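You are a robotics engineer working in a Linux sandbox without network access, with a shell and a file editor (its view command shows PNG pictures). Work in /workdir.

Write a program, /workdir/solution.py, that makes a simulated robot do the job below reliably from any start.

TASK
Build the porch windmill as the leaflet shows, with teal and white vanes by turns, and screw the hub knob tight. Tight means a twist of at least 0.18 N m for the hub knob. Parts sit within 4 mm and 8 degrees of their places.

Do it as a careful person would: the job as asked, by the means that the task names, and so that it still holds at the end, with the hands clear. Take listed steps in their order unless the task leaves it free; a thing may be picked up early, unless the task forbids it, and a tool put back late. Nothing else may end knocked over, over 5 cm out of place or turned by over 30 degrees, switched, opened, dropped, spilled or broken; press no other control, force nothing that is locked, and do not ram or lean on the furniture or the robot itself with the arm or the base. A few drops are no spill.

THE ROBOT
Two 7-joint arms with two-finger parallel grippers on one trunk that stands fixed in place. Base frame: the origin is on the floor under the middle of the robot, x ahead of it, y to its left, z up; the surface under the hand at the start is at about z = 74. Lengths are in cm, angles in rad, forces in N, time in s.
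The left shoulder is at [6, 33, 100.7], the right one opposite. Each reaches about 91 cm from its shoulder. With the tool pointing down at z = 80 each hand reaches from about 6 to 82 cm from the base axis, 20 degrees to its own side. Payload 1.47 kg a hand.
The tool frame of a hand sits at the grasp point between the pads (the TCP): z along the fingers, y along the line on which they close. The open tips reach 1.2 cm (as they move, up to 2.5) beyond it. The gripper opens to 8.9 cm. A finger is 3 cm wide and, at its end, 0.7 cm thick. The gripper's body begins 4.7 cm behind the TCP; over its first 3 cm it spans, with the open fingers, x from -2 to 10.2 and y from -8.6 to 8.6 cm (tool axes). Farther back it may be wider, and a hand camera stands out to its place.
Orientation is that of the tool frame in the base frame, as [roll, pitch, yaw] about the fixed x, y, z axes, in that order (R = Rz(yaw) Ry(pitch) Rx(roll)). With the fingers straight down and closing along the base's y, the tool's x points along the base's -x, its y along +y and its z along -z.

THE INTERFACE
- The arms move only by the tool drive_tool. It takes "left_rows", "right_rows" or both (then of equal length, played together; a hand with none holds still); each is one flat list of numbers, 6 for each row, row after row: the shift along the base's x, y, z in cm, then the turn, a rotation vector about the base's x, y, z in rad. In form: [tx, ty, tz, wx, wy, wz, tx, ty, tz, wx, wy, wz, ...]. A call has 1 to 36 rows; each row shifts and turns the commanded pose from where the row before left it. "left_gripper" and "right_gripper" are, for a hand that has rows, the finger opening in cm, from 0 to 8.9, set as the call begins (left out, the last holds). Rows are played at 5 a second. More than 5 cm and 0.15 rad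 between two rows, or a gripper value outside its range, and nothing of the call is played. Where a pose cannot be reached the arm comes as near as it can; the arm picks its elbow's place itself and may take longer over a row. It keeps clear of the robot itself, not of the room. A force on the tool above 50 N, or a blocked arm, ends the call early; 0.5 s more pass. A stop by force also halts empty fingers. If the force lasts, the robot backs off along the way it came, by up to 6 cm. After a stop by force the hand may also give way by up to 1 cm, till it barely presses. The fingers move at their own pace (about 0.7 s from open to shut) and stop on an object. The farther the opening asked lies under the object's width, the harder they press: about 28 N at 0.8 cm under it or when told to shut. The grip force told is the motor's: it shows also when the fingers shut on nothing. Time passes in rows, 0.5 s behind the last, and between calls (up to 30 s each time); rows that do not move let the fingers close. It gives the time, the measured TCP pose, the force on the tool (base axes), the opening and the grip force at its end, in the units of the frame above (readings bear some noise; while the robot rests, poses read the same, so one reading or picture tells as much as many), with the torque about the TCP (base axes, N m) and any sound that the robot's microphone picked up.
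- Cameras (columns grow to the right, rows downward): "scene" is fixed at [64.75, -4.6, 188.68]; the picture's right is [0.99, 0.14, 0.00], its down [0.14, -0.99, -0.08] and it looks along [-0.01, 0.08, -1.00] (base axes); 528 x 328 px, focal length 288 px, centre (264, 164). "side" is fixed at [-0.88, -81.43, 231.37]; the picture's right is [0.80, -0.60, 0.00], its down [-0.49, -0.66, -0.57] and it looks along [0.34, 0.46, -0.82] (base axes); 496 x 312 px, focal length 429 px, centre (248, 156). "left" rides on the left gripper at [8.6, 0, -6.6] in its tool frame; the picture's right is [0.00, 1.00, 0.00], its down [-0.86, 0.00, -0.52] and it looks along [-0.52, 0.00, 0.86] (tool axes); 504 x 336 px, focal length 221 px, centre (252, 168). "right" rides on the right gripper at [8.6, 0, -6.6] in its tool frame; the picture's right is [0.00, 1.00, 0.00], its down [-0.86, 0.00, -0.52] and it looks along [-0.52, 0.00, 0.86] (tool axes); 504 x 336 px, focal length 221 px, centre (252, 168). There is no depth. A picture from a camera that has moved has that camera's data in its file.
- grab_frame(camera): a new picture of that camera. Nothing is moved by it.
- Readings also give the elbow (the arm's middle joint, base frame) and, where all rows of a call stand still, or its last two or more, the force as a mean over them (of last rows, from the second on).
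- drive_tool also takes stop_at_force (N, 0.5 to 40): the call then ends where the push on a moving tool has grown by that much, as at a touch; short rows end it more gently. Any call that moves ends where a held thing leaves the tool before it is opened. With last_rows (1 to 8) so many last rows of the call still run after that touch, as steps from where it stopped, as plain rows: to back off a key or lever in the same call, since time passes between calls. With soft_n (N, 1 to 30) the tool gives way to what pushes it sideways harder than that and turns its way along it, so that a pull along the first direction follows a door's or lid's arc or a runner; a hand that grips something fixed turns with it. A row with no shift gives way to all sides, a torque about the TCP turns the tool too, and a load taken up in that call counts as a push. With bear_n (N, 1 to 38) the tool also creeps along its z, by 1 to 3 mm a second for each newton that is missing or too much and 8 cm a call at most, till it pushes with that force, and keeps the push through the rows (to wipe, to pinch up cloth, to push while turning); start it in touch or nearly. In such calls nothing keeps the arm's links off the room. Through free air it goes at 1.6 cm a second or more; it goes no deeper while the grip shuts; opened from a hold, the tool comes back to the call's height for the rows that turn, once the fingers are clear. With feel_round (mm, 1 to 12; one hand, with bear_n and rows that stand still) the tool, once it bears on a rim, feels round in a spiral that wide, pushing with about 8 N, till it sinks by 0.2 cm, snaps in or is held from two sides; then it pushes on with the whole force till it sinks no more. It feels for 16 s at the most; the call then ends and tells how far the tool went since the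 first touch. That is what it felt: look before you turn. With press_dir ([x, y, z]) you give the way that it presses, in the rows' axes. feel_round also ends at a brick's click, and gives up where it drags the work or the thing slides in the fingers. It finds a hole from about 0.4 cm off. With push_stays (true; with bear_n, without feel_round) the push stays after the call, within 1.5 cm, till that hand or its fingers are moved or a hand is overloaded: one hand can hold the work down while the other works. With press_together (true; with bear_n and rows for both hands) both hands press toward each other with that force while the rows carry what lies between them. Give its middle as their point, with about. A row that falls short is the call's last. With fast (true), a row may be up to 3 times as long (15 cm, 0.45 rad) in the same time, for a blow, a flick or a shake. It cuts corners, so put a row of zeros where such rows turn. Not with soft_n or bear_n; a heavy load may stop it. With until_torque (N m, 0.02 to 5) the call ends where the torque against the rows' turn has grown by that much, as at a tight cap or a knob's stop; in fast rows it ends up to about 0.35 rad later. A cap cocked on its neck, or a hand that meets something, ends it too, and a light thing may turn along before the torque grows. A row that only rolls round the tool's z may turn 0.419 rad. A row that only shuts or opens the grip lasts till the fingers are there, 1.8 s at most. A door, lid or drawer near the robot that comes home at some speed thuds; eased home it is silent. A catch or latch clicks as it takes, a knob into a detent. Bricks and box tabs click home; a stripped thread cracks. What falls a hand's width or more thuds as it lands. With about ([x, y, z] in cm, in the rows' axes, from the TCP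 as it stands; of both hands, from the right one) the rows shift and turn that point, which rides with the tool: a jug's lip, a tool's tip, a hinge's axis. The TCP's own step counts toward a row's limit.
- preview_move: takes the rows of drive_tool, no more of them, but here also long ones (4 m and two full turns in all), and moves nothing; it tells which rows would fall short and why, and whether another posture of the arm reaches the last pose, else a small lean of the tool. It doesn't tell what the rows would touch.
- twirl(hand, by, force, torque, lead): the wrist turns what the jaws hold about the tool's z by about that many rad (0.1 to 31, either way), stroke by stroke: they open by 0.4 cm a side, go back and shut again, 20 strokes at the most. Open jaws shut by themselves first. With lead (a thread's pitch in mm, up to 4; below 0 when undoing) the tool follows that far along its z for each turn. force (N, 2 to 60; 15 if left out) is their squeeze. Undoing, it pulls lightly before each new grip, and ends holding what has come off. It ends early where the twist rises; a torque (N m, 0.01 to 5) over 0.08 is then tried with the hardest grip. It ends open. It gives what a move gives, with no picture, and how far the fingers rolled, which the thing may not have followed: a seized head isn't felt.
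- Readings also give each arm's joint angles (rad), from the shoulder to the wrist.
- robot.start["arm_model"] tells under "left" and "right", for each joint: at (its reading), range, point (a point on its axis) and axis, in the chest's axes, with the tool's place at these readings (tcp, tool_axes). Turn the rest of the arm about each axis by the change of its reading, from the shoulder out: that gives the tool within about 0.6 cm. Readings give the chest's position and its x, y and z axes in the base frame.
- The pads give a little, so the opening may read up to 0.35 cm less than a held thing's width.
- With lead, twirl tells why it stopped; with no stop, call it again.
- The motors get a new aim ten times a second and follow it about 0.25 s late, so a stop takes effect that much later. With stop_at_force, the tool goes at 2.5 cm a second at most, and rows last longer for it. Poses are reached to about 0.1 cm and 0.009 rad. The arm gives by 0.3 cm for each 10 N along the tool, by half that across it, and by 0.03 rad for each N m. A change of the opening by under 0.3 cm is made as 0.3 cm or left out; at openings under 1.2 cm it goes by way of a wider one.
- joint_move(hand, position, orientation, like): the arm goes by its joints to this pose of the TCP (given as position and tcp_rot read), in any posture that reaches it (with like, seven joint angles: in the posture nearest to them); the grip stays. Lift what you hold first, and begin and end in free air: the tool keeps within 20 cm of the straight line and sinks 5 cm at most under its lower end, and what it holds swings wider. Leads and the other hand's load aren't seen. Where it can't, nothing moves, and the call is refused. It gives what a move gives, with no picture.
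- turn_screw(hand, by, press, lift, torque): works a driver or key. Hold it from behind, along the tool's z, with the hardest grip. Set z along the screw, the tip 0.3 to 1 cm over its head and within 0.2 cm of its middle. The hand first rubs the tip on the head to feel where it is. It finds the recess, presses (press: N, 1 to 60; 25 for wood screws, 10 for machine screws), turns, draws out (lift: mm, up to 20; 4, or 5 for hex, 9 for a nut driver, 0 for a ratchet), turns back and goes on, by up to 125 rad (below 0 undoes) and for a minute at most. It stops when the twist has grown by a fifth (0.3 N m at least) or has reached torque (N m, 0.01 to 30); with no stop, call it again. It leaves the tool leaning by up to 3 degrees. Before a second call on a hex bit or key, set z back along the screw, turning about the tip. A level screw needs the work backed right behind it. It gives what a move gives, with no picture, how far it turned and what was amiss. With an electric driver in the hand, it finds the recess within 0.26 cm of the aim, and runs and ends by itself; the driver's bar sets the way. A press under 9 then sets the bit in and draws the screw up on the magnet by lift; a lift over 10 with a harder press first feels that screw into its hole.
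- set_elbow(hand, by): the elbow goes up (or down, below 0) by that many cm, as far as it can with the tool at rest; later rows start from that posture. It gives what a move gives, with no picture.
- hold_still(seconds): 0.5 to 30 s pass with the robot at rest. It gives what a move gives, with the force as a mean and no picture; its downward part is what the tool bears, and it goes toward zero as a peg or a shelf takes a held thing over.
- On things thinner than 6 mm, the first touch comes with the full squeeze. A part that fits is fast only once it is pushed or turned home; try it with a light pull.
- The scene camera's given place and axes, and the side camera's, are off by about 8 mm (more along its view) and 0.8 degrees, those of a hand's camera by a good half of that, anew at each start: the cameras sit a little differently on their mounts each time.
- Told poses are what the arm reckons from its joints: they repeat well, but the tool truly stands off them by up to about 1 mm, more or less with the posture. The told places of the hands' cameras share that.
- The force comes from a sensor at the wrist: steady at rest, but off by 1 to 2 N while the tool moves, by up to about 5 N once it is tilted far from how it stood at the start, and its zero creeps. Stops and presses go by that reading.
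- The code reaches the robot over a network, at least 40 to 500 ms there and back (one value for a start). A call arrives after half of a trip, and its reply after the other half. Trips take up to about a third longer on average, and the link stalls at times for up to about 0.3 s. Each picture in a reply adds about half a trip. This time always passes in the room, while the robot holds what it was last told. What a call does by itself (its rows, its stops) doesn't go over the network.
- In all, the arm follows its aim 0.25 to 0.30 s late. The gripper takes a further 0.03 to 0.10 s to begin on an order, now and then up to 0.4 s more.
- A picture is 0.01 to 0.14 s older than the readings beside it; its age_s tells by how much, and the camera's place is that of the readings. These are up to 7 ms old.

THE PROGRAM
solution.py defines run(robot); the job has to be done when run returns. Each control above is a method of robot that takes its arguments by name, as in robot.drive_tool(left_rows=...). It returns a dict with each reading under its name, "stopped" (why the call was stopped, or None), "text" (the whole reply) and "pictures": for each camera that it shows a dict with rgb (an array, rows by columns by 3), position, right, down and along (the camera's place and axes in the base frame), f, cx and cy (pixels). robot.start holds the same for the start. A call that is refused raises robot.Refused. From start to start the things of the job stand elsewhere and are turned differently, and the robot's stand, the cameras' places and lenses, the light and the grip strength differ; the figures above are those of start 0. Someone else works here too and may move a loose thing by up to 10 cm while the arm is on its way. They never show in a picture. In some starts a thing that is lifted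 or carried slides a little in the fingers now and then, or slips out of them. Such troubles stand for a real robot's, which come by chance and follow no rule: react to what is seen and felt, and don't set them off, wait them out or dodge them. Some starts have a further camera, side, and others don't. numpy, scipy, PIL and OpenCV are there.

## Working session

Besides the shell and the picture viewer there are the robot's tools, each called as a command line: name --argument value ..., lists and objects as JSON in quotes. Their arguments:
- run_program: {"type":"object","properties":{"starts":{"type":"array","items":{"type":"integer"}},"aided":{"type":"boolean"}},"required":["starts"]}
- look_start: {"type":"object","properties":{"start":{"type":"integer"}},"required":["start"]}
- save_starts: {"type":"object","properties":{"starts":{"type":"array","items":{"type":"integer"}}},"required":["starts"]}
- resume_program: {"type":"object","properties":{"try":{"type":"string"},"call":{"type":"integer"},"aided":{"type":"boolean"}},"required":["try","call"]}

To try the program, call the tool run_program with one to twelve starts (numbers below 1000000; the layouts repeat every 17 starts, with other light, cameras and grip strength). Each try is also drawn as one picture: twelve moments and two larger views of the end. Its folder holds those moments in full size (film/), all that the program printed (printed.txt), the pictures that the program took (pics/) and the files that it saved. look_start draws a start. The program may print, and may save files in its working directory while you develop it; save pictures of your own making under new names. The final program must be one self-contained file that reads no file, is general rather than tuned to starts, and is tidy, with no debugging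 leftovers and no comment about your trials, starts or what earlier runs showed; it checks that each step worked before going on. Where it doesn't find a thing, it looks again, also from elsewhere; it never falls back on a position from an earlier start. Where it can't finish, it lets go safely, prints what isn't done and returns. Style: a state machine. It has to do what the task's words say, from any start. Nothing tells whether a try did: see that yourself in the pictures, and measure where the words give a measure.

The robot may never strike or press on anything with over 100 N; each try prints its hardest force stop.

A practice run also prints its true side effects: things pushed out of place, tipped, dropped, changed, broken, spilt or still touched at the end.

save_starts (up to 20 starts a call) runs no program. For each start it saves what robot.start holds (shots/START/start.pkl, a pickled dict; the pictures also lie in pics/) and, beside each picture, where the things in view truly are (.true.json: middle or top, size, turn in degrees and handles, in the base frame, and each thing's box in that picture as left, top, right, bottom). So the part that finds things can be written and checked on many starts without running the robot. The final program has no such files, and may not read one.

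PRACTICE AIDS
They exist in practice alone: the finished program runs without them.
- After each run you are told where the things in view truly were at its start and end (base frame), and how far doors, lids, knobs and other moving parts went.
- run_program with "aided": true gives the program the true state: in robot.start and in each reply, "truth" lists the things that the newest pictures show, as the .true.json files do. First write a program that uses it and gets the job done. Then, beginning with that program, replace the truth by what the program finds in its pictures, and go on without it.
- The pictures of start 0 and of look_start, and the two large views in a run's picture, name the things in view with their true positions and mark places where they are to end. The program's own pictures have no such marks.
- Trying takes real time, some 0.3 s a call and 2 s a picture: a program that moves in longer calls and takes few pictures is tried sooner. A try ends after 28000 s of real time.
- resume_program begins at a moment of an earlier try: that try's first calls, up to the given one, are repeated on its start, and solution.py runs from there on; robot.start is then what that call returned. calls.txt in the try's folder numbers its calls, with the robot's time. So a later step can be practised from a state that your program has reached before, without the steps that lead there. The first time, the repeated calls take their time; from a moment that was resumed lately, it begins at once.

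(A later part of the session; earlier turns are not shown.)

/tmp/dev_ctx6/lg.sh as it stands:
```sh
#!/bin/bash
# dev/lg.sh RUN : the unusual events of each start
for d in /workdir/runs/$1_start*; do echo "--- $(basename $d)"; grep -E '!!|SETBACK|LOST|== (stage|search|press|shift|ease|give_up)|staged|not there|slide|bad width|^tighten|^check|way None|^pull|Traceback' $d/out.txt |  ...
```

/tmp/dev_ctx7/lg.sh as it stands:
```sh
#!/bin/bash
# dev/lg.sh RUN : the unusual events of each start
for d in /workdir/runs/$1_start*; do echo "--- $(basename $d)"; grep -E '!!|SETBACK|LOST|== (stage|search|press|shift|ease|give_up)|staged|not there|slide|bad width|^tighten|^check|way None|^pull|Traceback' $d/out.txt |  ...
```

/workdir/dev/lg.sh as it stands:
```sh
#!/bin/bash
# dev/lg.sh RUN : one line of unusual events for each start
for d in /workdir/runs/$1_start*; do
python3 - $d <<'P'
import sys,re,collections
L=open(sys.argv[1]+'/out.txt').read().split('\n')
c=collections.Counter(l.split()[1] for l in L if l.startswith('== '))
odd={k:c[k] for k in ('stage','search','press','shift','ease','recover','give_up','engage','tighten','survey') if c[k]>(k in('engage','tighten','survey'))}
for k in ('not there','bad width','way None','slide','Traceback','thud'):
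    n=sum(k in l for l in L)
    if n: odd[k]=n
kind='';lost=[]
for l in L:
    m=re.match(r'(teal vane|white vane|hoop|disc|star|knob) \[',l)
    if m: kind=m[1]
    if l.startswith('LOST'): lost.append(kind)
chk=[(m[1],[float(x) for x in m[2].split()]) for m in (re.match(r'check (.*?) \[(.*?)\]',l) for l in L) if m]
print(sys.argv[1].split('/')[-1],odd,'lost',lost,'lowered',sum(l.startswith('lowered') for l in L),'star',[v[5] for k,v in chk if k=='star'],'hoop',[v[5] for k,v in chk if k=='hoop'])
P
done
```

run_program --starts '[194,197,198,200,202,203,204,205,206,207,208,209]'

```text
start 194: the program ran to its end; ended at 1199 s after 747 calls; force stops 0; side effects: none; picture: runs/034_start194/film.png
truly, at the start (base frame, cm): windmill back middle [62.7, -7.0, 78.7], turned -89.0 degrees; windmill vane middle [54.3, 12.8, 76.3], turned 1.0 degrees; windmill vane middle [70.3, 13.2, 76.3], turned 1.0 degrees; windmill vane middle [54.0, 22.5, 76.3], turned 1.0 degrees; windmill vane middle [70.0, 22.9, 76.3], turned 1.0 degrees; windmill vane middle [53.8, 32.2, 76.3], turned 1.0 degrees; windmill vane middle [72.3, 36.0, 76.3], turned 133.0 degrees; windmill vane middle [51.0, -32.1, 76.3], turned -16.0 degrees; windmill vane middle [45.4, -46.4, 76.1], turned 140.0 degrees; spoked hoop middle [69.5, -31.9, 76.1], turned -89.0 degrees; hub disc middle [78.3, -47.7, 75.4], turned -138.0 degrees; barn star middle [66.8, -51.0, 75.4], turned -56.0 degrees; hub knob middle [60.2, -58.2, 75.3], turned -90.0 degrees; project board middle [62.7, -7.0, 74.4], turned -89.0 degrees
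truly, at the end (base frame, cm): windmill back middle [62.7, -6.7, 78.7], turned -89.0 degrees; windmill vane middle [54.6, -6.9, 77.1], turned -179.0 degrees; windmill vane middle [56.9, -1.1, 77.1], turned 136.0 degrees; windmill vane middle [57.0, -12.5, 77.1], turned -134.0 degrees; windmill vane middle [62.8, -14.8, 77.1], turned -89.0 degrees; windmill vane middle [62.5, 1.3, 77.1], turned 91.0 degrees; windmill vane middle [70.7, -6.6, 77.1], turned 1.0 degrees; windmill vane middle [68.3, -0.9, 77.1], turned 46.0 degrees; windmill vane middle [68.5, -12.3, 77.1], turned -44.0 degrees; spoked hoop middle [62.7, -6.7, 78.7], turned -44.0 degrees; hub disc middle [62.7, -6.7, 80.4], turned -93.0 degrees; barn star middle [62.8, -6.4, 81.3], turned -14.0 degrees; hub knob middle [62.7, -6.7, 82.9], turned -129.0 degrees; yellow t-shirt middle [56.7, -67.9, 77.4], its own corners (two of the hem, then the upper outer ends) [[66.4, -64.2, 74.3], [57.2, -64.4, 74.1], [49.8, -60.7, 74.4], [60.1, -77.4, 74.1]], the middle of its top edge [47.2, -72.0, 75.1], 23% lying open
setback: the right hand did not get to its goal: stopped in row 1 (right hand): the held thing left the tool; the commanded pose is now the measured one
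setback: the right hand did not get to its goal: stopped in row 7 (right hand): the held thing left the tool; the commanded pose is now the measured one
the windmill is built; the knob took 0.28 N m

start 197: the program ran to its end; ended at 962 s after 639 calls; force stops 0; side effects: none; picture: runs/034_start197/film.png
truly, at the start (base frame, cm): windmill back middle [63.2, 12.0, 78.7], turned -90.0 degrees; windmill vane middle [55.3, 32.0, 76.3], turned 0.0 degrees; windmill vane middle [71.3, 31.9, 76.3], turned 0.0 degrees; windmill vane middle [55.4, 41.7, 76.3], turned 0.0 degrees; windmill vane middle [71.4, 41.6, 76.3], turned 0.0 degrees; windmill vane middle [55.4, 51.4, 76.3], turned 0.0 degrees; windmill vane middle [76.4, 56.8, 75.4], turned -177.0 degrees; windmill vane middle [51.1, -9.5, 76.3], turned -90.0 degrees; windmill vane middle [46.6, -29.0, 76.3], turned -64.0 degrees; spoked hoop middle [69.3, -13.1, 76.1], turned -90.0 degrees; hub disc middle [76.1, -33.0, 75.2], turned 45.0 degrees; barn star middle [66.7, -27.9, 75.3], turned -90.0 degrees; hub knob middle [60.3, -30.8, 76.0], turned -55.0 degrees; project board middle [63.2, 12.0, 74.4], turned -90.0 degrees
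truly, at the end (base frame, cm): windmill back middle [63.3, 11.9, 78.7], turned -91.0 degrees; windmill vane middle [71.4, 11.7, 77.1], turned -2.0 degrees; windmill vane middle [69.3, 17.4, 77.1], turned 42.0 degrees; windmill vane middle [68.9, 6.0, 77.1], turned -47.0 degrees; windmill vane middle [63.3, 20.0, 77.1], turned 90.0 degrees; windmill vane middle [63.1, 3.7, 77.1], turned -91.0 degrees; windmill vane middle [55.1, 11.8, 77.1], turned -179.0 degrees; windmill vane middle [57.4, 17.5, 77.1], turned 137.0 degrees; windmill vane middle [57.5, 6.1, 77.1], turned -134.0 degrees; spoked hoop middle [63.3, 11.8, 78.7], turned -91.0 degrees; hub disc middle [63.3, 11.9, 80.4], turned 91.0 degrees; barn star middle [63.5, 11.8, 81.3], turned -89.0 degrees; hub knob middle [63.3, 11.9, 82.9], turned 67.0 degrees; yellow t-shirt middle [56.7, -47.9, 77.4], its own corners (two of the hem, then the upper outer ends) [[66.4, -44.7, 74.3], [57.1, -44.4, 74.1], [49.8, -40.7, 74.4], [60.1, -57.5, 74.1]], the middle of its top edge [47.2, -52.0, 75.1], 23% lying open
setback: the left hand did not get to its goal: stopped in row 2 (left hand): the held thing left the tool; the commanded pose is now the measured one
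the windmill is built; the knob took 0.32 N m

start 198: the program ran to its end; ended at 777 s after 540 calls; force stops 0; side effects: none; picture: runs/034_start198/film.png
truly, at the start (base frame, cm): windmill back middle [62.1, 2.8, 78.7], turned -88.0 degrees; windmill vane middle [53.4, 22.5, 76.3], turned 2.0 degrees; windmill vane middle [70.7, 22.2, 76.3], turned 167.0 degrees; windmill vane middle [53.1, 32.2, 76.3], turned 2.0 degrees; windmill vane middle [69.0, 32.8, 76.3], turned 2.0 degrees; windmill vane middle [52.7, 41.9, 76.3], turned 2.0 degrees; windmill vane middle [77.3, 46.5, 76.3], turned -51.0 degrees; windmill vane middle [43.8, -23.9, 76.0], turned -172.0 degrees; windmill vane middle [51.4, -34.1, 76.3], turned -88.0 degrees; spoked hoop middle [69.2, -22.0, 76.1], turned -88.0 degrees; hub disc middle [77.8, -39.7, 75.4], turned -4.0 degrees; barn star middle [65.8, -41.3, 75.3], turned -64.0 degrees; hub knob middle [59.5, -35.8, 76.0], turned -88.0 degrees; project board middle [62.1, 2.8, 74.4], turned -88.0 degrees
truly, at the end (base frame, cm): windmill back middle [62.1, 2.7, 78.7], turned -88.0 degrees; windmill vane middle [62.3, -5.3, 77.1], turned -88.0 degrees; windmill vane middle [67.7, 8.6, 77.1], turned 46.0 degrees; windmill vane middle [68.0, -2.8, 77.1], turned -43.0 degrees; windmill vane middle [61.9, 10.8, 77.1], turned 92.0 degrees; windmill vane middle [70.2, 3.0, 77.1], turned 2.0 degrees; windmill vane middle [54.1, 2.4, 77.1], turned -178.0 degrees; windmill vane middle [56.2, 8.2, 77.1], turned 138.0 degrees; windmill vane middle [56.7, -3.2, 77.1], turned -133.0 degrees; spoked hoop middle [62.1, 2.7, 78.7], turned -88.0 degrees; hub disc middle [62.1, 2.7, 80.4], turned 20.0 degrees; barn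 star middle [62.1, 3.0, 81.3], turned -14.0 degrees; hub knob middle [62.1, 2.7, 82.9], turned 43.0 degrees; yellow t-shirt middle [56.7, -57.9, 77.4], its own corners (two of the hem, then the upper outer ends) [[66.4, -54.7, 74.3], [57.1, -54.4, 74.1], [49.8, -50.7, 74.4], [60.1, -67.4, 74.1]], the middle of its top edge [47.2, -62.0, 75.1], 23% lying open
the windmill is built; the knob took 0.28 N m

start 200: the program ran to its end; ended at 892 s after 609 calls; force stops 0; side effects: none; picture: runs/034_start200/film.png
truly, at the start (base frame, cm): windmill back middle [68.4, -7.7, 78.7], turned -90.0 degrees; windmill vane middle [60.4, 12.3, 76.3], turned 0.0 degrees; windmill vane middle [76.4, 12.3, 76.3], turned 0.0 degrees; windmill vane middle [60.5, 22.0, 76.3], turned 0.0 degrees; windmill vane middle [76.5, 22.0, 76.3], turned 0.0 degrees; windmill vane middle [53.4, 38.0, 75.5], turned -2.0 degrees; windmill vane middle [76.5, 31.7, 76.3], turned 0.0 degrees; windmill vane middle [56.3, -29.2, 76.3], turned -90.0 degrees; windmill vane middle [52.8, -42.5, 76.3], turned -34.0 degrees; spoked hoop middle [74.5, -32.7, 76.1], turned -90.0 degrees; hub disc middle [84.0, -52.7, 75.2], turned 71.0 degrees; barn star middle [72.0, -47.5, 75.3], turned -90.0 degrees; hub knob middle [63.4, -48.2, 76.0], turned -2.0 degrees; project board middle [68.4, -7.7, 74.4], turned -90.0 degrees
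truly, at the end (base frame, cm): windmill back middle [68.4, -7.5, 78.7], turned -91.0 degrees; windmill vane middle [68.5, 0.5, 77.1], turned 89.0 degrees; windmill vane middle [74.2, -1.9, 77.1], turned 44.0 degrees; windmill vane middle [62.7, -1.8, 77.1], turned 135.0 degrees; windmill vane middle [76.5, -7.4, 77.1], turned 2.0 degrees; windmill vane middle [60.3, -7.4, 77.1], turned 178.0 degrees; windmill vane middle [68.2, -15.7, 77.1], turned -92.0 degrees; windmill vane middle [62.5, -13.1, 77.1], turned -137.0 degrees; windmill vane middle [74.2, -13.2, 77.1], turned -44.0 degrees; spoked hoop middle [68.4, -7.5, 78.7], turned -91.0 degrees; hub disc middle [68.3, -7.5, 80.4], turned 118.0 degrees; barn star middle [68.6, -7.5, 81.3], turned -90.0 degrees; hub knob middle [68.4, -7.5, 82.9], turned 134.0 degrees; yellow t-shirt middle [61.7, -67.9, 77.4], its own corners (two of the hem, then the upper outer ends) [[71.4, -64.7, 74.3], [62.2, -64.4, 74.1], [54.8, -60.7, 74.4], [65.1, -77.4, 74.1]], the middle of its top edge [52.2, -72.0, 75.1], 23% lying open
the windmill is built; the knob took 0.28 N m

start 202: the program ran to its end; ended at 768 s after 494 calls; force stops 0; side effects: none; picture: runs/034_start202/film.png
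truly, at the start (base frame, cm): windmill back middle [63.0, 7.0, 78.7], turned -90.0 degrees; windmill vane middle [55.0, 27.0, 76.3], turned 0.0 degrees; windmill vane middle [71.0, 27.0, 76.3], turned 0.0 degrees; windmill vane middle [55.0, 36.7, 76.3], turned 0.0 degrees; windmill vane middle [71.0, 36.7, 76.3], turned 0.0 degrees; windmill vane middle [55.0, 46.4, 76.3], turned 0.0 degrees; windmill vane middle [74.9, 52.1, 76.1], turned 76.0 degrees; windmill vane middle [50.5, -18.8, 76.3], turned -25.0 degrees; windmill vane middle [45.6, -33.4, 76.3], turned -15.0 degrees; spoked hoop middle [69.2, -18.0, 76.1], turned -90.0 degrees; hub disc middle [81.4, -35.9, 75.2], turned 60.0 degrees; barn star middle [66.8, -32.8, 75.3], turned -90.0 degrees; hub knob middle [59.0, -31.5, 76.0], turned -90.0 degrees; project board middle [63.0, 7.0, 74.4], turned -90.0 degrees
truly, at the end (base frame, cm): windmill back middle [63.0, 7.0, 78.7], turned -89.0 degrees; windmill vane middle [71.0, 7.0, 77.1], turned 0.0 degrees; windmill vane middle [57.3, 1.2, 77.1], turned -135.0 degrees; windmill vane middle [68.5, 12.8, 77.1], turned 46.0 degrees; windmill vane middle [62.8, 15.0, 77.1], turned 92.0 degrees; windmill vane middle [63.0, -1.2, 77.1], turned -90.0 degrees; windmill vane middle [54.8, 6.8, 77.1], turned -179.0 degrees; windmill vane middle [57.1, 12.5, 77.1], turned 137.0 degrees; windmill vane middle [68.7, 1.3, 77.1], turned -44.0 degrees; spoked hoop middle [63.0, 7.0, 78.7], turned -89.0 degrees; hub disc middle [63.0, 7.0, 80.4], turned 104.0 degrees; barn star middle [63.3, 7.0, 81.3], turned -88.0 degrees; hub knob middle [63.0, 7.0, 82.9], turned 38.0 degrees; yellow t-shirt middle [56.7, -52.9, 77.4], its own corners (two of the hem, then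 the upper outer ends) [[66.4, -49.7, 74.3], [57.1, -49.4, 74.1], [49.8, -45.7, 74.4], [60.1, -62.4, 74.1]], the middle of its top edge [47.2, -57.0, 75.1], 23% lying open
the windmill is built; the knob took 0.34 N m

start 203: the program ran to its end; ended at 946 s after 550 calls; force stops 0; side effects: none; picture: runs/034_start203/film.png
truly, at the start (base frame, cm): windmill back middle [62.7, 2.7, 78.7], turned -90.0 degrees; windmill vane middle [54.6, 22.7, 76.3], turned 0.0 degrees; windmill vane middle [70.6, 22.8, 76.3], turned 0.0 degrees; windmill vane middle [54.5, 32.4, 76.3], turned 0.0 degrees; windmill vane middle [70.5, 32.5, 76.3], turned 0.0 degrees; windmill vane middle [54.5, 42.1, 76.3], turned 0.0 degrees; windmill vane middle [70.5, 42.2, 76.3], turned 0.0 degrees; windmill vane middle [49.3, -22.2, 76.3], turned 2.0 degrees; windmill vane middle [42.9, -34.5, 75.7], turned 121.0 degrees; spoked hoop middle [69.0, -22.2, 76.1], turned -90.0 degrees; hub disc middle [75.4, -41.1, 75.4], turned 42.0 degrees; barn star middle [65.6, -41.4, 75.3], turned -25.0 degrees; hub knob middle [58.8, -35.8, 76.0], turned -90.0 degrees; project board middle [62.7, 2.7, 74.4], turned -90.0 degrees
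truly, at the end (base frame, cm): windmill back middle [62.7, 2.8, 78.7], turned -92.0 degrees; windmill vane middle [62.4, -5.3, 77.1], turned -92.0 degrees; windmill vane middle [56.8, -2.8, 77.1], turned -136.0 degrees; windmill vane middle [68.6, 8.3, 77.1], turned 43.0 degrees; windmill vane middle [63.1, 10.9, 77.1], turned 87.0 degrees; windmill vane middle [70.8, 2.5, 77.1], turned -2.0 degrees; windmill vane middle [54.6, 3.0, 77.1], turned 178.0 degrees; windmill vane middle [68.3, -3.1, 77.1], turned -46.0 degrees; windmill vane middle [57.2, 8.7, 77.1], turned 133.0 degrees; spoked hoop middle [62.7, 2.7, 78.7], turned -92.0 degrees; hub disc middle [62.8, 2.8, 80.4], turned 85.0 degrees; barn star middle [62.5, 2.9, 81.3], turned 52.0 degrees; hub knob middle [62.7, 2.8, 82.9], turned 39.0 degrees; yellow t-shirt middle [56.7, -57.9, 77.4], its own corners (two of the hem, then the upper outer ends) [[66.4, -54.7, 74.3], [57.1, -54.4, 74.1], [49.8, -50.7, 74.4], [60.1, -67.5, 74.1]], the middle of its top edge [47.2, -62.0, 75.1], 23% lying open
setback: the right hand did not get to its goal: stopped in row 3 (right hand): the held thing left the tool; the commanded pose is now the measured one
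the windmill is built; the knob took 0.30 N m

start 204: the program ran to its end; ended at 803 s after 491 calls; force stops 0; side effects: none; picture: runs/034_start204/film.png
truly, at the start (base frame, cm): windmill back middle [63.5, 2.1, 78.7], turned -90.0 degrees; windmill vane middle [55.6, 22.1, 76.3], turned 0.0 degrees; windmill vane middle [73.3, 20.5, 76.3], turned -31.0 degrees; windmill vane middle [55.7, 31.8, 76.3], turned 0.0 degrees; windmill vane middle [71.7, 31.7, 76.3], turned 0.0 degrees; windmill vane middle [55.7, 41.5, 76.3], turned 0.0 degrees; windmill vane middle [75.9, 44.4, 76.3], turned 12.0 degrees; windmill vane middle [51.3, -19.3, 76.3], turned -90.0 degrees; windmill vane middle [49.2, -39.8, 76.3], turned -65.0 degrees; spoked hoop middle [69.5, -23.0, 76.1], turned -90.0 degrees; hub disc middle [80.0, -37.5, 75.4], turned 176.0 degrees; barn star middle [67.3, -38.9, 75.3], turned 88.0 degrees; hub knob middle [58.1, -39.4, 76.0], turned 28.0 degrees; project board middle [63.5, 2.1, 74.4], turned -90.0 degrees
truly, at the end (base frame, cm): windmill back middle [63.4, 2.1, 78.7], turned -91.0 degrees; windmill vane middle [63.1, -6.0, 77.1], turned -93.0 degrees; windmill vane middle [69.1, 7.9, 77.1], turned 46.0 degrees; windmill vane middle [69.2, -3.5, 77.1], turned -42.0 degrees; windmill vane middle [63.4, 10.2, 77.1], turned 90.0 degrees; windmill vane middle [71.5, 2.2, 77.1], turned 2.0 degrees; windmill vane middle [55.3, 2.4, 77.1], turned 176.0 degrees; windmill vane middle [57.4, -3.5, 77.1], turned -138.0 degrees; windmill vane middle [57.8, 8.0, 77.1], turned 132.0 degrees; spoked hoop middle [63.4, 2.1, 78.7], turned -90.0 degrees; hub disc middle [63.4, 2.1, 80.4], turned -162.0 degrees; barn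 star middle [63.2, 1.8, 81.3], turned 126.0 degrees; hub knob middle [63.4, 2.1, 82.9], turned 165.0 degrees; yellow t-shirt middle [56.7, -57.9, 77.4], its own corners (two of the hem, then the upper outer ends) [[66.4, -54.7, 74.3], [57.1, -54.4, 74.1], [49.8, -50.7, 74.4], [60.1, -67.4, 74.1]], the middle of its top edge [47.2, -62.0, 75.1], 23% lying open
the windmill is built; the knob took 0.34 N m

start 205: the program ran to its end; ended at 823 s after 491 calls; force stops 0; side effects: none; picture: runs/034_start205/film.png
truly, at the start (base frame, cm): windmill back middle [63.0, -8.0, 78.7], turned -90.0 degrees; windmill vane middle [55.0, 12.0, 76.3], turned 0.0 degrees; windmill vane middle [71.0, 12.0, 76.3], turned 0.0 degrees; windmill vane middle [55.0, 21.7, 76.3], turned 0.0 degrees; windmill vane middle [71.0, 21.7, 76.3], turned 0.0 degrees; windmill vane middle [55.0, 31.4, 76.3], turned 0.0 degrees; windmill vane middle [71.7, 33.6, 76.3], turned -52.0 degrees; windmill vane middle [51.0, -29.5, 76.3], turned -90.0 degrees; windmill vane middle [49.0, -48.6, 76.3], turned 156.0 degrees; spoked hoop middle [69.2, -33.0, 76.1], turned -90.0 degrees; hub disc middle [77.3, -47.9, 75.4], turned 37.0 degrees; barn star middle [64.0, -52.2, 75.3], turned -2.0 degrees; hub knob middle [59.0, -46.5, 76.0], turned -90.0 degrees; project board middle [63.0, -8.0, 74.4], turned -90.0 degrees
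truly, at the end (base frame, cm): windmill back middle [63.0, -7.9, 78.7], turned -89.0 degrees; windmill vane middle [54.8, -8.0, 77.1], turned -179.0 degrees; windmill vane middle [57.3, -13.7, 77.1], turned -135.0 degrees; windmill vane middle [68.5, -1.9, 77.1], turned 49.0 degrees; windmill vane middle [71.1, -7.7, 77.1], turned 2.0 degrees; windmill vane middle [62.6, 0.2, 77.1], turned 94.0 degrees; windmill vane middle [62.8, -16.0, 77.1], turned -93.0 degrees; windmill vane middle [68.6, -13.8, 77.1], turned -48.0 degrees; windmill vane middle [57.1, -2.3, 77.1], turned 137.0 degrees; spoked hoop middle [63.0, -7.9, 78.7], turned -89.0 degrees; hub disc middle [63.0, -7.9, 80.4], turned 82.0 degrees; barn star middle [63.1, -7.6, 81.3], turned -16.0 degrees; hub knob middle [63.0, -7.9, 82.9], turned 38.0 degrees; yellow t-shirt middle [56.7, -67.9, 77.4], its own corners (two of the hem, then the upper outer ends) [[66.4, -64.7, 74.3], [57.2, -64.4, 74.1], [49.8, -60.7, 74.4], [60.1, -77.4, 74.1]], the middle of its top edge [47.2, -72.0, 75.1], 23% lying open
the windmill is built; the knob took 0.30 N m

start 206: the program ran to its end; ended at 823 s after 505 calls; force stops 0; side effects: none; picture: runs/034_start206/film.png
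truly, at the start (base frame, cm): windmill back middle [61.0, 1.9, 78.7], turned -88.0 degrees; windmill vane middle [52.3, 21.6, 76.3], turned 2.0 degrees; windmill vane middle [69.6, 21.2, 76.3], turned -22.0 degrees; windmill vane middle [52.0, 31.3, 76.3], turned 2.0 degrees; windmill vane middle [68.0, 31.9, 76.3], turned 2.0 degrees; windmill vane middle [51.6, 41.0, 76.3], turned 2.0 degrees; windmill vane middle [70.6, 45.4, 76.3], turned -131.0 degrees; windmill vane middle [49.8, -20.0, 76.3], turned -88.0 degrees; windmill vane middle [48.3, -34.5, 76.3], turned -25.0 degrees; spoked hoop middle [68.1, -22.9, 76.1], turned -88.0 degrees; hub disc middle [80.1, -37.7, 75.4], turned -43.0 degrees; barn star middle [66.2, -37.7, 75.3], turned -88.0 degrees; hub knob middle [58.3, -36.7, 76.0], turned -88.0 degrees; project board middle [61.0, 1.9, 74.4], turned -88.0 degrees
truly, at the end (base frame, cm): windmill back middle [61.0, 2.0, 78.7], turned -88.0 degrees; windmill vane middle [61.3, -6.1, 77.1], turned -88.0 degrees; windmill vane middle [55.0, 7.4, 77.1], turned 138.0 degrees; windmill vane middle [67.0, -3.5, 77.1], turned -42.0 degrees; windmill vane middle [60.7, 10.0, 77.1], turned 93.0 degrees; windmill vane middle [69.0, 2.3, 77.1], turned 2.0 degrees; windmill vane middle [52.9, 1.6, 77.1], turned -177.0 degrees; windmill vane middle [55.6, -4.0, 77.1], turned -132.0 degrees; windmill vane middle [66.4, 7.9, 77.1], turned 48.0 degrees; spoked hoop middle [60.9, 1.9, 78.7], turned -88.0 degrees; hub disc middle [60.9, 1.9, 80.4], turned -21.0 degrees; barn star middle [61.0, 2.2, 81.3], turned -15.0 degrees; hub knob middle [61.0, 2.0, 82.9], turned 40.0 degrees; yellow t-shirt middle [56.7, -57.9, 77.4], its own corners (two of the hem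, then the upper outer ends) [[66.4, -54.7, 74.3], [57.1, -54.4, 74.1], [49.8, -50.7, 74.4], [60.1, -67.4, 74.1]], the middle of its top edge [47.2, -62.0, 75.1], 23% lying open
the windmill is built; the knob took 0.30 N m

start 207: the program ran to its end; ended at 758 s after 495 calls; force stops 0; side effects: none; picture: runs/034_start207/film.png
truly, at the start (base frame, cm): windmill back middle [62.4, -1.4, 78.7], turned -88.0 degrees; windmill vane middle [53.8, 18.4, 76.3], turned 2.0 degrees; windmill vane middle [69.8, 18.8, 76.3], turned 2.0 degrees; windmill vane middle [53.5, 28.0, 76.3], turned 2.0 degrees; windmill vane middle [69.5, 28.5, 76.3], turned 2.0 degrees; windmill vane middle [53.2, 37.7, 76.3], turned 2.0 degrees; windmill vane middle [70.6, 41.2, 76.3], turned -85.0 degrees; windmill vane middle [47.9, -27.3, 76.3], turned 157.0 degrees; windmill vane middle [44.9, -41.3, 76.1], turned 42.0 degrees; spoked hoop middle [69.4, -26.2, 76.1], turned -88.0 degrees; hub disc middle [76.4, -40.5, 75.4], turned -88.0 degrees; barn star middle [67.1, -43.6, 75.3], turned -110.0 degrees; hub knob middle [67.7, -52.3, 75.1], turned -106.0 degrees; project board middle [62.4, -1.4, 74.4], turned -88.0 degrees
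truly, at the end (base frame, cm): windmill back middle [62.4, -1.4, 78.7], turned -89.0 degrees; windmill vane middle [62.6, -9.5, 77.1], turned -89.0 degrees; windmill vane middle [56.9, -7.3, 77.1], turned -133.0 degrees; windmill vane middle [68.3, -6.9, 77.1], turned -43.0 degrees; windmill vane middle [62.2, 6.7, 77.1], turned 92.0 degrees; windmill vane middle [70.5, -1.1, 77.1], turned 2.0 degrees; windmill vane middle [54.4, -1.6, 77.1], turned -179.0 degrees; windmill vane middle [56.6, 4.2, 77.1], turned 136.0 degrees; windmill vane middle [68.0, 4.5, 77.1], turned 47.0 degrees; spoked hoop middle [62.4, -1.5, 78.7], turned -89.0 degrees; hub disc middle [62.5, -1.4, 80.4], turned -65.0 degrees; barn star middle [62.7, -1.4, 81.3], turned -86.0 degrees; hub knob middle [62.4, -1.4, 82.9], turned 37.0 degrees; yellow t-shirt middle [56.7, -62.9, 77.4], its own corners (two of the hem, then the upper outer ends) [[66.4, -59.7, 74.3], [57.1, -59.4, 74.1], [49.8, -55.7, 74.4], [60.1, -72.4, 74.1]], the middle of its top edge [47.2, -67.0, 75.1], 23% lying open
the windmill is built; the knob took 0.28 N m

start 208: the program ran to its end; ended at 898 s after 575 calls; force stops 0; side effects: none; picture: runs/034_start208/film.png
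truly, at the start (base frame, cm): windmill back middle [68.0, -8.0, 78.7], turned -90.0 degrees; windmill vane middle [60.0, 12.0, 76.3], turned 0.0 degrees; windmill vane middle [76.0, 12.0, 76.3], turned 0.0 degrees; windmill vane middle [60.0, 21.7, 76.3], turned 0.0 degrees; windmill vane middle [82.6, 21.8, 76.3], turned -164.0 degrees; windmill vane middle [60.0, 31.4, 76.3], turned 0.0 degrees; windmill vane middle [76.0, 31.4, 76.3], turned 0.0 degrees; windmill vane middle [56.0, -29.5, 76.3], turned -90.0 degrees; windmill vane middle [56.0, -44.5, 76.3], turned -90.0 degrees; spoked hoop middle [74.2, -33.0, 76.1], turned -90.0 degrees; hub disc middle [81.2, -50.5, 75.4], turned 56.0 degrees; barn star middle [71.1, -52.3, 75.3], turned -89.0 degrees; hub knob middle [64.0, -51.6, 76.0], turned -64.0 degrees; project board middle [68.0, -8.0, 74.4], turned -90.0 degrees
truly, at the end (base frame, cm): windmill back middle [68.0, -8.0, 78.7], turned -92.0 degrees; windmill vane middle [68.2, 0.1, 77.1], turned 89.0 degrees; windmill vane middle [73.9, -2.4, 77.1], turned 43.0 degrees; windmill vane middle [62.4, -2.1, 77.1], turned 134.0 degrees; windmill vane middle [76.1, -8.1, 77.1], turned -1.0 degrees; windmill vane middle [59.9, -7.8, 77.1], turned 178.0 degrees; windmill vane middle [67.8, -16.1, 77.1], turned -91.0 degrees; windmill vane middle [62.2, -13.6, 77.1], turned -136.0 degrees; windmill vane middle [73.7, -13.8, 77.1], turned -45.0 degrees; spoked hoop middle [68.0, -7.9, 78.7], turned -92.0 degrees; hub disc middle [68.0, -7.9, 80.4], turned 100.0 degrees; barn star middle [68.1, -7.6, 81.3], turned -18.0 degrees; hub knob middle [68.0, -8.0, 82.9], turned 83.0 degrees; yellow t-shirt middle [61.7, -67.9, 77.4], its own corners (two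 of the hem, then the upper outer ends) [[71.4, -64.7, 74.3], [62.2, -64.4, 74.1], [54.8, -60.7, 74.4], [65.1, -77.4, 74.1]], the middle of its top edge [52.2, -72.0, 75.1], 23% lying open
a white vane is not seen in its place

start 209: the program ran to its end; ended at 802 s after 567 calls; force stops 0; side effects: none; picture: runs/034_start209/film.png
truly, at the start (base frame, cm): windmill back middle [66.8, 1.7, 78.7], turned -89.0 degrees; windmill vane middle [58.4, 21.5, 76.3], turned 1.0 degrees; windmill vane middle [74.4, 21.8, 76.3], turned 1.0 degrees; windmill vane middle [58.2, 31.2, 76.3], turned 1.0 degrees; windmill vane middle [74.2, 31.5, 76.3], turned 1.0 degrees; windmill vane middle [58.0, 40.9, 76.3], turned 1.0 degrees; windmill vane middle [80.8, 45.8, 76.3], turned -36.0 degrees; windmill vane middle [55.2, -20.1, 76.3], turned -89.0 degrees; windmill vane middle [48.2, -39.0, 75.9], turned 161.0 degrees; spoked hoop middle [73.5, -23.2, 76.1], turned -89.0 degrees; hub disc middle [82.4, -42.6, 75.3], turned -71.0 degrees; barn star middle [71.2, -39.7, 75.3], turned -178.0 degrees; hub knob middle [63.5, -40.1, 76.0], turned -51.0 degrees; project board middle [66.8, 1.7, 74.4], turned -89.0 degrees
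truly, at the end (base frame, cm): windmill back middle [66.9, 1.7, 78.7], turned -89.0 degrees; windmill vane middle [66.7, 9.8, 77.1], turned 91.0 degrees; windmill vane middle [61.2, 7.4, 77.1], turned 134.0 degrees; windmill vane middle [72.5, 7.5, 77.1], turned 46.0 degrees; windmill vane middle [58.8, 1.5, 77.1], turned -178.0 degrees; windmill vane middle [67.1, -6.4, 77.1], turned -89.0 degrees; windmill vane middle [75.0, 1.8, 77.1], turned 1.0 degrees; windmill vane middle [61.3, -4.1, 77.1], turned -133.0 degrees; windmill vane middle [72.7, -3.9, 77.1], turned -44.0 degrees; spoked hoop middle [66.9, 1.7, 78.7], turned -89.0 degrees; hub disc middle [66.9, 1.7, 80.4], turned -29.0 degrees; barn star middle [67.1, 1.5, 81.3], turned -160.0 degrees; hub knob middle [66.9, 1.7, 82.9], turned -136.0 degrees; yellow t-shirt middle [61.7, -57.9, 77.4], its own corners (two of the hem, then the upper outer ends) [[71.4, -54.7, 74.3], [62.1, -54.4, 74.1], [54.8, -50.7, 74.4], [65.1, -67.4, 74.1]], the middle of its top edge [52.2, -62.0, 75.1], 23% lying open
setback: the left hand did not get to its goal: stopped in row 1 (left hand): the held thing left the tool; the commanded pose is now the measured one
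the windmill is built; the knob took 0.28 N m
```

```bash
cd /workdir
dev/lg.sh 034; grep -A1 '^check' runs/034_start208/out.txt | grep -v '^--' | cut -c1-100 | paste - - 
```

```text
034_start194 {'stage': 3, 'ease': 1, 'recover': 2, 'engage': 9, 'way None': 1} lost ['hoop', 'star'] lowered 20 star [1.05] hoop [0.0]
034_start197 {'stage': 2, 'recover': 1} lost ['teal vane'] lowered 23 star [-0.62] hoop [-0.42]
034_start198 {} lost [] lowered 19 star [-0.27] hoop [-0.05]
034_start200 {'stage': 3} lost [] lowered 17 star [-0.85] hoop [0.06]
034_start202 {'ease': 1} lost [] lowered 13 star [-0.47] hoop [-0.25]
034_start203 {'stage': 1, 'recover': 1, 'way None': 1} lost ['hoop'] lowered 13 star [-2.02] hoop [0.14]
034_start204 {} lost [] lowered 13 star [-1.66] hoop [0.78]
034_start205 {} lost [] lowered 12 star [-0.55] hoop [0.26]
034_start206 {} lost [] lowered 12 star [-1.49] hoop [0.01]
034_start207 {'slide': 1} lost [] lowered 13 star [0.54] hoop [0.13]
034_start208 {'stage': 3} lost [] lowered 12 star [-0.21] hoop [-0.11]
034_start209 {'stage': 1, 'recover': 1} lost ['teal vane'] lowered 13 star [-1.06] hoop [-0.02]
check teal vane [-0.03  0.04  0.01  0.07 -0.2  -0.43] 0.8	   #112
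check teal vane [-0.02 -0.02  0.03 -0.03 -0.29 -0.23] 0.85	   #112
check teal vane [-0.03 -0.02  0.03 -0.31 -0.46  0.38] 0.82	   #112
check teal vane [-0.04 -0.01  0.04 -0.7  -0.58  0.35] 0.78	   #112
check white vane [-0.08  0.03  0.01 -0.22 -0.71  0.  ] 0.83	   #112
check white vane [-0.06 -0.02  0.04 -0.66 -1.    0.9 ] 0.86	   #112
check white vane [-0.38  0.1   1.07  1.83  1.98  0.69] 0.76	   #112
check white vane [-0.09  0.01  0.04 -0.63 -0.65 -0.6 ] 0.91	   #112
check hoop [ 0.01  0.06 -0.   -0.56  0.19 -0.11] 0.52	   #112
check disc [ 0.05  0.01  0.11  0.27  0.28 -0.  ] 0.96	   #112
check star [ 0.05 -0.03 -0.06 -0.13 -0.01 -0.21] 0.93	   #112
check knob [-0.04 -0.   -0.02  0.17  0.43 -1.56] 0.72	   #112
```

```bash
cd /workdir && sed -n '/^star \[/,/== run_down/p' runs/034_start194/out.txt | grep -vE 'snap|^homi|^homed|^review|== (select|inspect|approach|grasp|weigh_up|lower|verify|hover)' | awk '/^   #/{printf "%s", $0; next} {printf "\n%s", substr($0,1,150)}' | tail -105
```

```text
hold [ 0.03  0.03 -0.11 -0.79  0.35 -0.32] [0.63 0.99 0.97] 5.12   #97
way [82.1 82.1 82.  83.5 86.7 86.7 86.7]
   !! 646.6 drive_tool ['stopped in row 7 (right hand): the held thing left the tool; the commanded pose is now the measured one']
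SETBACK the right hand did not get to its goal: stopped in row 7 (right hand): the held thing left the tool; the commanded pose is now the measured on
== recover 646.6
LOST [ 65.54 -37.3   84.97]
== review 652.8
back [0.05 0.04 0.06 0.   0.   0.15] 0.76
star [ 66.17 -41.74  75.77] moved [-0.04 -0.01  0.02] match 0.92 tilt 0.12   #100
pick right cost 0.3 open 6.7 [   0.3    -0.22   -2.47    0.     -0.   -126.  ] change [ 0.01  0.01  0.03  0.47  0.21 -0.06] 0.9   #101
down None [-0.01 -0.01 -0.01] -0.1 0.91   #102
hold [-0.08 -0.03 -0.08 -0.24 -0.16 -0.28] [0.55 0.99 0.93] 5.12   #103
way [81.4 81.4 86.  86.5 86.5 86.5]
hold [-0.01  0.03 -0.02  0.07 -0.13  0.17] [0.83 0.85 0.8 ] 5.12   #104
back [-0.07 -0.04 -0.06  0.    0.    0.17] 0.72
lowered above 0.12 end 0.05 [ 0.8  0.5 -0.1]  off [-0.04 -0.03  0.12  0.07 -0.07 -0.11] 0 star right
back [ 0.03 -0.01 -0.    0.    0.    0.06] 0.73
seated [-0.01 -0.06  0.    0.21  0.06 -0.17] 0.88    #106
knob [ 60.35 -58.12  75.31] moved [-0.05 -0.15 -0.1 ] match 0.65 tilt 0.13   #107
pick right cost 0.4 open 4.2 [-0.   -0.   -3.11  0.01  0.14 89.76] change [ 0.02 -0.01  0.01  0.09  0.09  2.43] 0.66   #108
down None [-0.   -0.    0.02] -0.2 0.53   #109
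hold [ 0.   -0.05  0.02 -0.1  -0.   -0.37] [0.55 0.7 ] 2.75   #110
way [82.2 82.1 82.1 82.1 84.  87.2 87.2 87.2]
hold [-0.01 -0.04  0.04 -0.01 -0.02 -0.4 ] [0.47 0.51] 2.75   #111
back [ 0.06 -0.    0.01  0.    0.    0.07] 0.75
lowered above -0.17 end -0.35 [-0.3  0.2  2.6]  off [ 0.05 -0.02 -0.16 -0.16 -0.07  0.13] 0 knob right
== engage 735.3
stroke 0.64 turns [ 0.9 -1.7  2.5] 0.02 [62.87 -7.29 85.2 ] spare 9.34 
pull 0.2 
hold [-0.01 -0.04  0.07 -0.06 -0.04 -0.2 ] [0.36 0.49] 2.73   #113
back [-0.02  0.26 -0.03  0.    0.   -0.12] 0.75
lowered above 0.11 end -0.35 [1.3 0.9 0.3] stopped in row 7 (right hand): the force on the tool changed by as muc off [-0.   -0.02  0.12 -0.15 -0.08 -
== engage 756.5
stroke 0.64 turns [-0.4  1.4  5.6] 0.01 [62.83 -6.67 85.58] spare 9.33 
pull -0.2 
hold [0. 0. 0. 0. 0. 0.] [0.54 0.51] 2.67   #115
back [-0.   -0.    0.01  0.    0.    0.1 ] 0.74
lowered above 0.08 end -0.35 [0.9 0.9 0. ] stopped in row 7 (right hand): the force on the tool changed by as muc off [ 0.   -0.04  0.07 -0.23 -0.13 -
== engage 779.2
stroke 0.64 turns [-0.2  1.6  4.1] 0.0 [62.7  -6.7  85.57] spare 9.26 
pull 0.1 
hold [0. 0. 0. 0. 0. 0.] [0.52 0.52] 2.67   #117
back [ 0.02 -0.01  0.01  0.    0.    0.06] 0.75
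lowered above 0.05 end -0.35 [1.2 0.9 0. ] stopped in row 7 (right hand): the force on the tool changed by as muc off [ 0.08  0.09  0.03  0.24 -0.18 -
== engage 800.4
stroke 0.65 turns [-1.1  1.9  5.2] 0.01 [62.75 -6.62 85.58] spare 9.23 
pull -0.1 
hold [ 0.01  0.1   0.1  -0.14  0.01  0.31] [0.52 0.54] 2.67   #119
back [ 0.01  0.   -0.01  0.    0.   -0.04] 0.75
lowered above 0.16 end -0.35 [1.2 0.8 0.3] stopped in row 7 (right hand): the force on the tool changed by as muc off [-0.09 -0.08  0.16  0.08  0.04 -
== engage 822.5
stroke 0.65 turns [-0.4  1.   5.8] 0.01 [62.92 -6.59 85.53] spare 9.08 
pull 0.2 
hold [-0.02  0.04  0.05 -0.07 -0.07  0.54] [0.52 0.53] 2.67   #121
back [-0.01  0.02  0.01  0.    0.   -0.02] 0.76
lowered above 0.21 end -0.35 [1.  0.6 0.6] stopped in row 6 (right hand): the force on the tool changed by as muc off [ 0.06 -0.05  0.22 -0.19 -0.11 -
== engage 843.5
stroke 0.64 turns [-0.8 -1.4  5.6] 0.01 [62.7  -6.72 85.55] spare 9.3 
pull 0.1 
hold [0. 0. 0. 0. 0. 0.] [0.56 0.53] 2.67   #123
back [-0.01  0.01 -0.01  0.    0.    0.02] 0.76
lowered above 0.19 end -0.35 [1.4 0.6 0.6] stopped in row 7 (right hand): the force on the tool changed by as muc off [ 0.01  0.11  0.22 -0.21 -0.12 -
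== engage 865.3
stroke 0.64 turns [0.  1.1 5. ] 0.01 [62.8  -6.6  85.56] spare 9.17 
pull 0.0 
hold [0. 0. 0. 0. 0. 0.] [0.55 0.53] 2.67   #125
back [-0.   -0.02  0.01  0.    0.    0.03] 0.74
lowered above 0.17 end -0.35 [1.5 0.8 0.8] stopped in row 7 (right hand): the force on the tool changed by as muc off [-0.09 -0.18  0.17  0.07  0.12 -
== engage 889.5
stroke 0.65 turns [-1.1  0.6  5.4] 0.0 [62.84 -6.52 85.51] spare 9.02 
pull 0.2 
hold [0. 0. 0. 0. 0. 0.] [0.58 0.57] 2.67   #127
== stage 905.2
way [86.9 86.9 86.9]
hold [0. 0. 0. 0. 0. 0.] [0.7 0.7] 2.67   #128
staged [50.59  7.47 76.34] 0.33 None 1.2
== review 916.8
back [-0.05  0.05  0.03  0.    0.   -0.35] 0.76
knob [50.44  7.77 76.31] moved [-0.15  0.3  -0.03] match 0.6 tilt 60.39   #130
pick left cost 11.7 open 4.2 [   1.16    0.2    -2.68   58.98    5.01 -160.32] change [   0.63   -0.11    2.2     0.68 -152.03   -2.67] 0.66   #131
pick right cost 12.8 open 4.2 [-1.82  0.3  -2.66  4.43 53.59 -8.74] change [  -0.08   -0.21    2.3  -155.61   51.7    -5.98] 0.58   #132
pick left cost 12.3 open 4.2 [ -1.09  -1.07  -2.28 -22.28  54.28  40.77] change [  0.05   0.33   2.5  148.65  71.69 -11.9 ] 0.76   #133
knob [50.27  7.75 76.17] moved [-0.15 -0.05 -0.17] match 0.6 tilt 89.07   #134
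pick right cost 13.9 open 4.2 [-1.78  0.13 -2.74  1.88 51.04 -3.93] change [ 0.23  0.06 -0.01 -1.16  0.01 -4.22] 0.64   #135
down None [ 0.02 -0.    0.06] -0.5 0.78   #136
hold [-0.04 -0.02 -0.04 -0.64 -0.15 -0.47] [0.86 0.93] 2.65   #137
== stage 992.3
no way 82.21 2.15 [49.38  7.87 80.98] [49.7   8.94 81.73] -1.5
way [82.  82.1 82.2 82.2 82.2 82.2 82.2 82.1 82.1 82.  81.9 81.9 81.8 81.6 81.5]
hold [0. 0. 0. 0. 0. 0.] [0.76 0.74] 2.65   #138
staged [50.62  7.32 76.78] 1.75 None -0.2
== review 1013.5
back [ 0.02  0.02  0.    0.    0.   -0.11] 0.76
knob [50.62  7.37 76.2 ] moved [-0.    0.05 -0.58] match 0.89 tilt 3.78   #140
pick left cost 0.3 open 4.2 [  -0.1     0.07   -3.11   -2.82    4.04 -140.26] change [-0.08 -0.09 -0.11 -2.02  3.2   6.11] 0.77   #141
down None [0.04 0.06 0.02] 1.3 0.6   #142
hold [ 0.01  0.06 -0.09  0.28  0.07 -0.41] [0.62 0.8 ] 2.6   #143
way [84.  87.2 87.2 87.2 87.2 87.2]
hold [0. 0. 0. 0. 0. 0.] [0.55 0.53] 2.6   #144
back [-0.05 -0.05 -0.17  0.    0.    0.03] 0.77
lowered above -0.13 end -0.35 [-1.4  1.7  4. ]  off [-0.01  0.01 -0.16  0.02 -0.17  0.28] 0 knob left
== engage 1061.9
stroke 0.65 turns [-1.1  2.1  5.8] 0.02 [62.59 -6.71 85.35] spare 2.48 
pull 3.4 
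== run_down 1073.4
```

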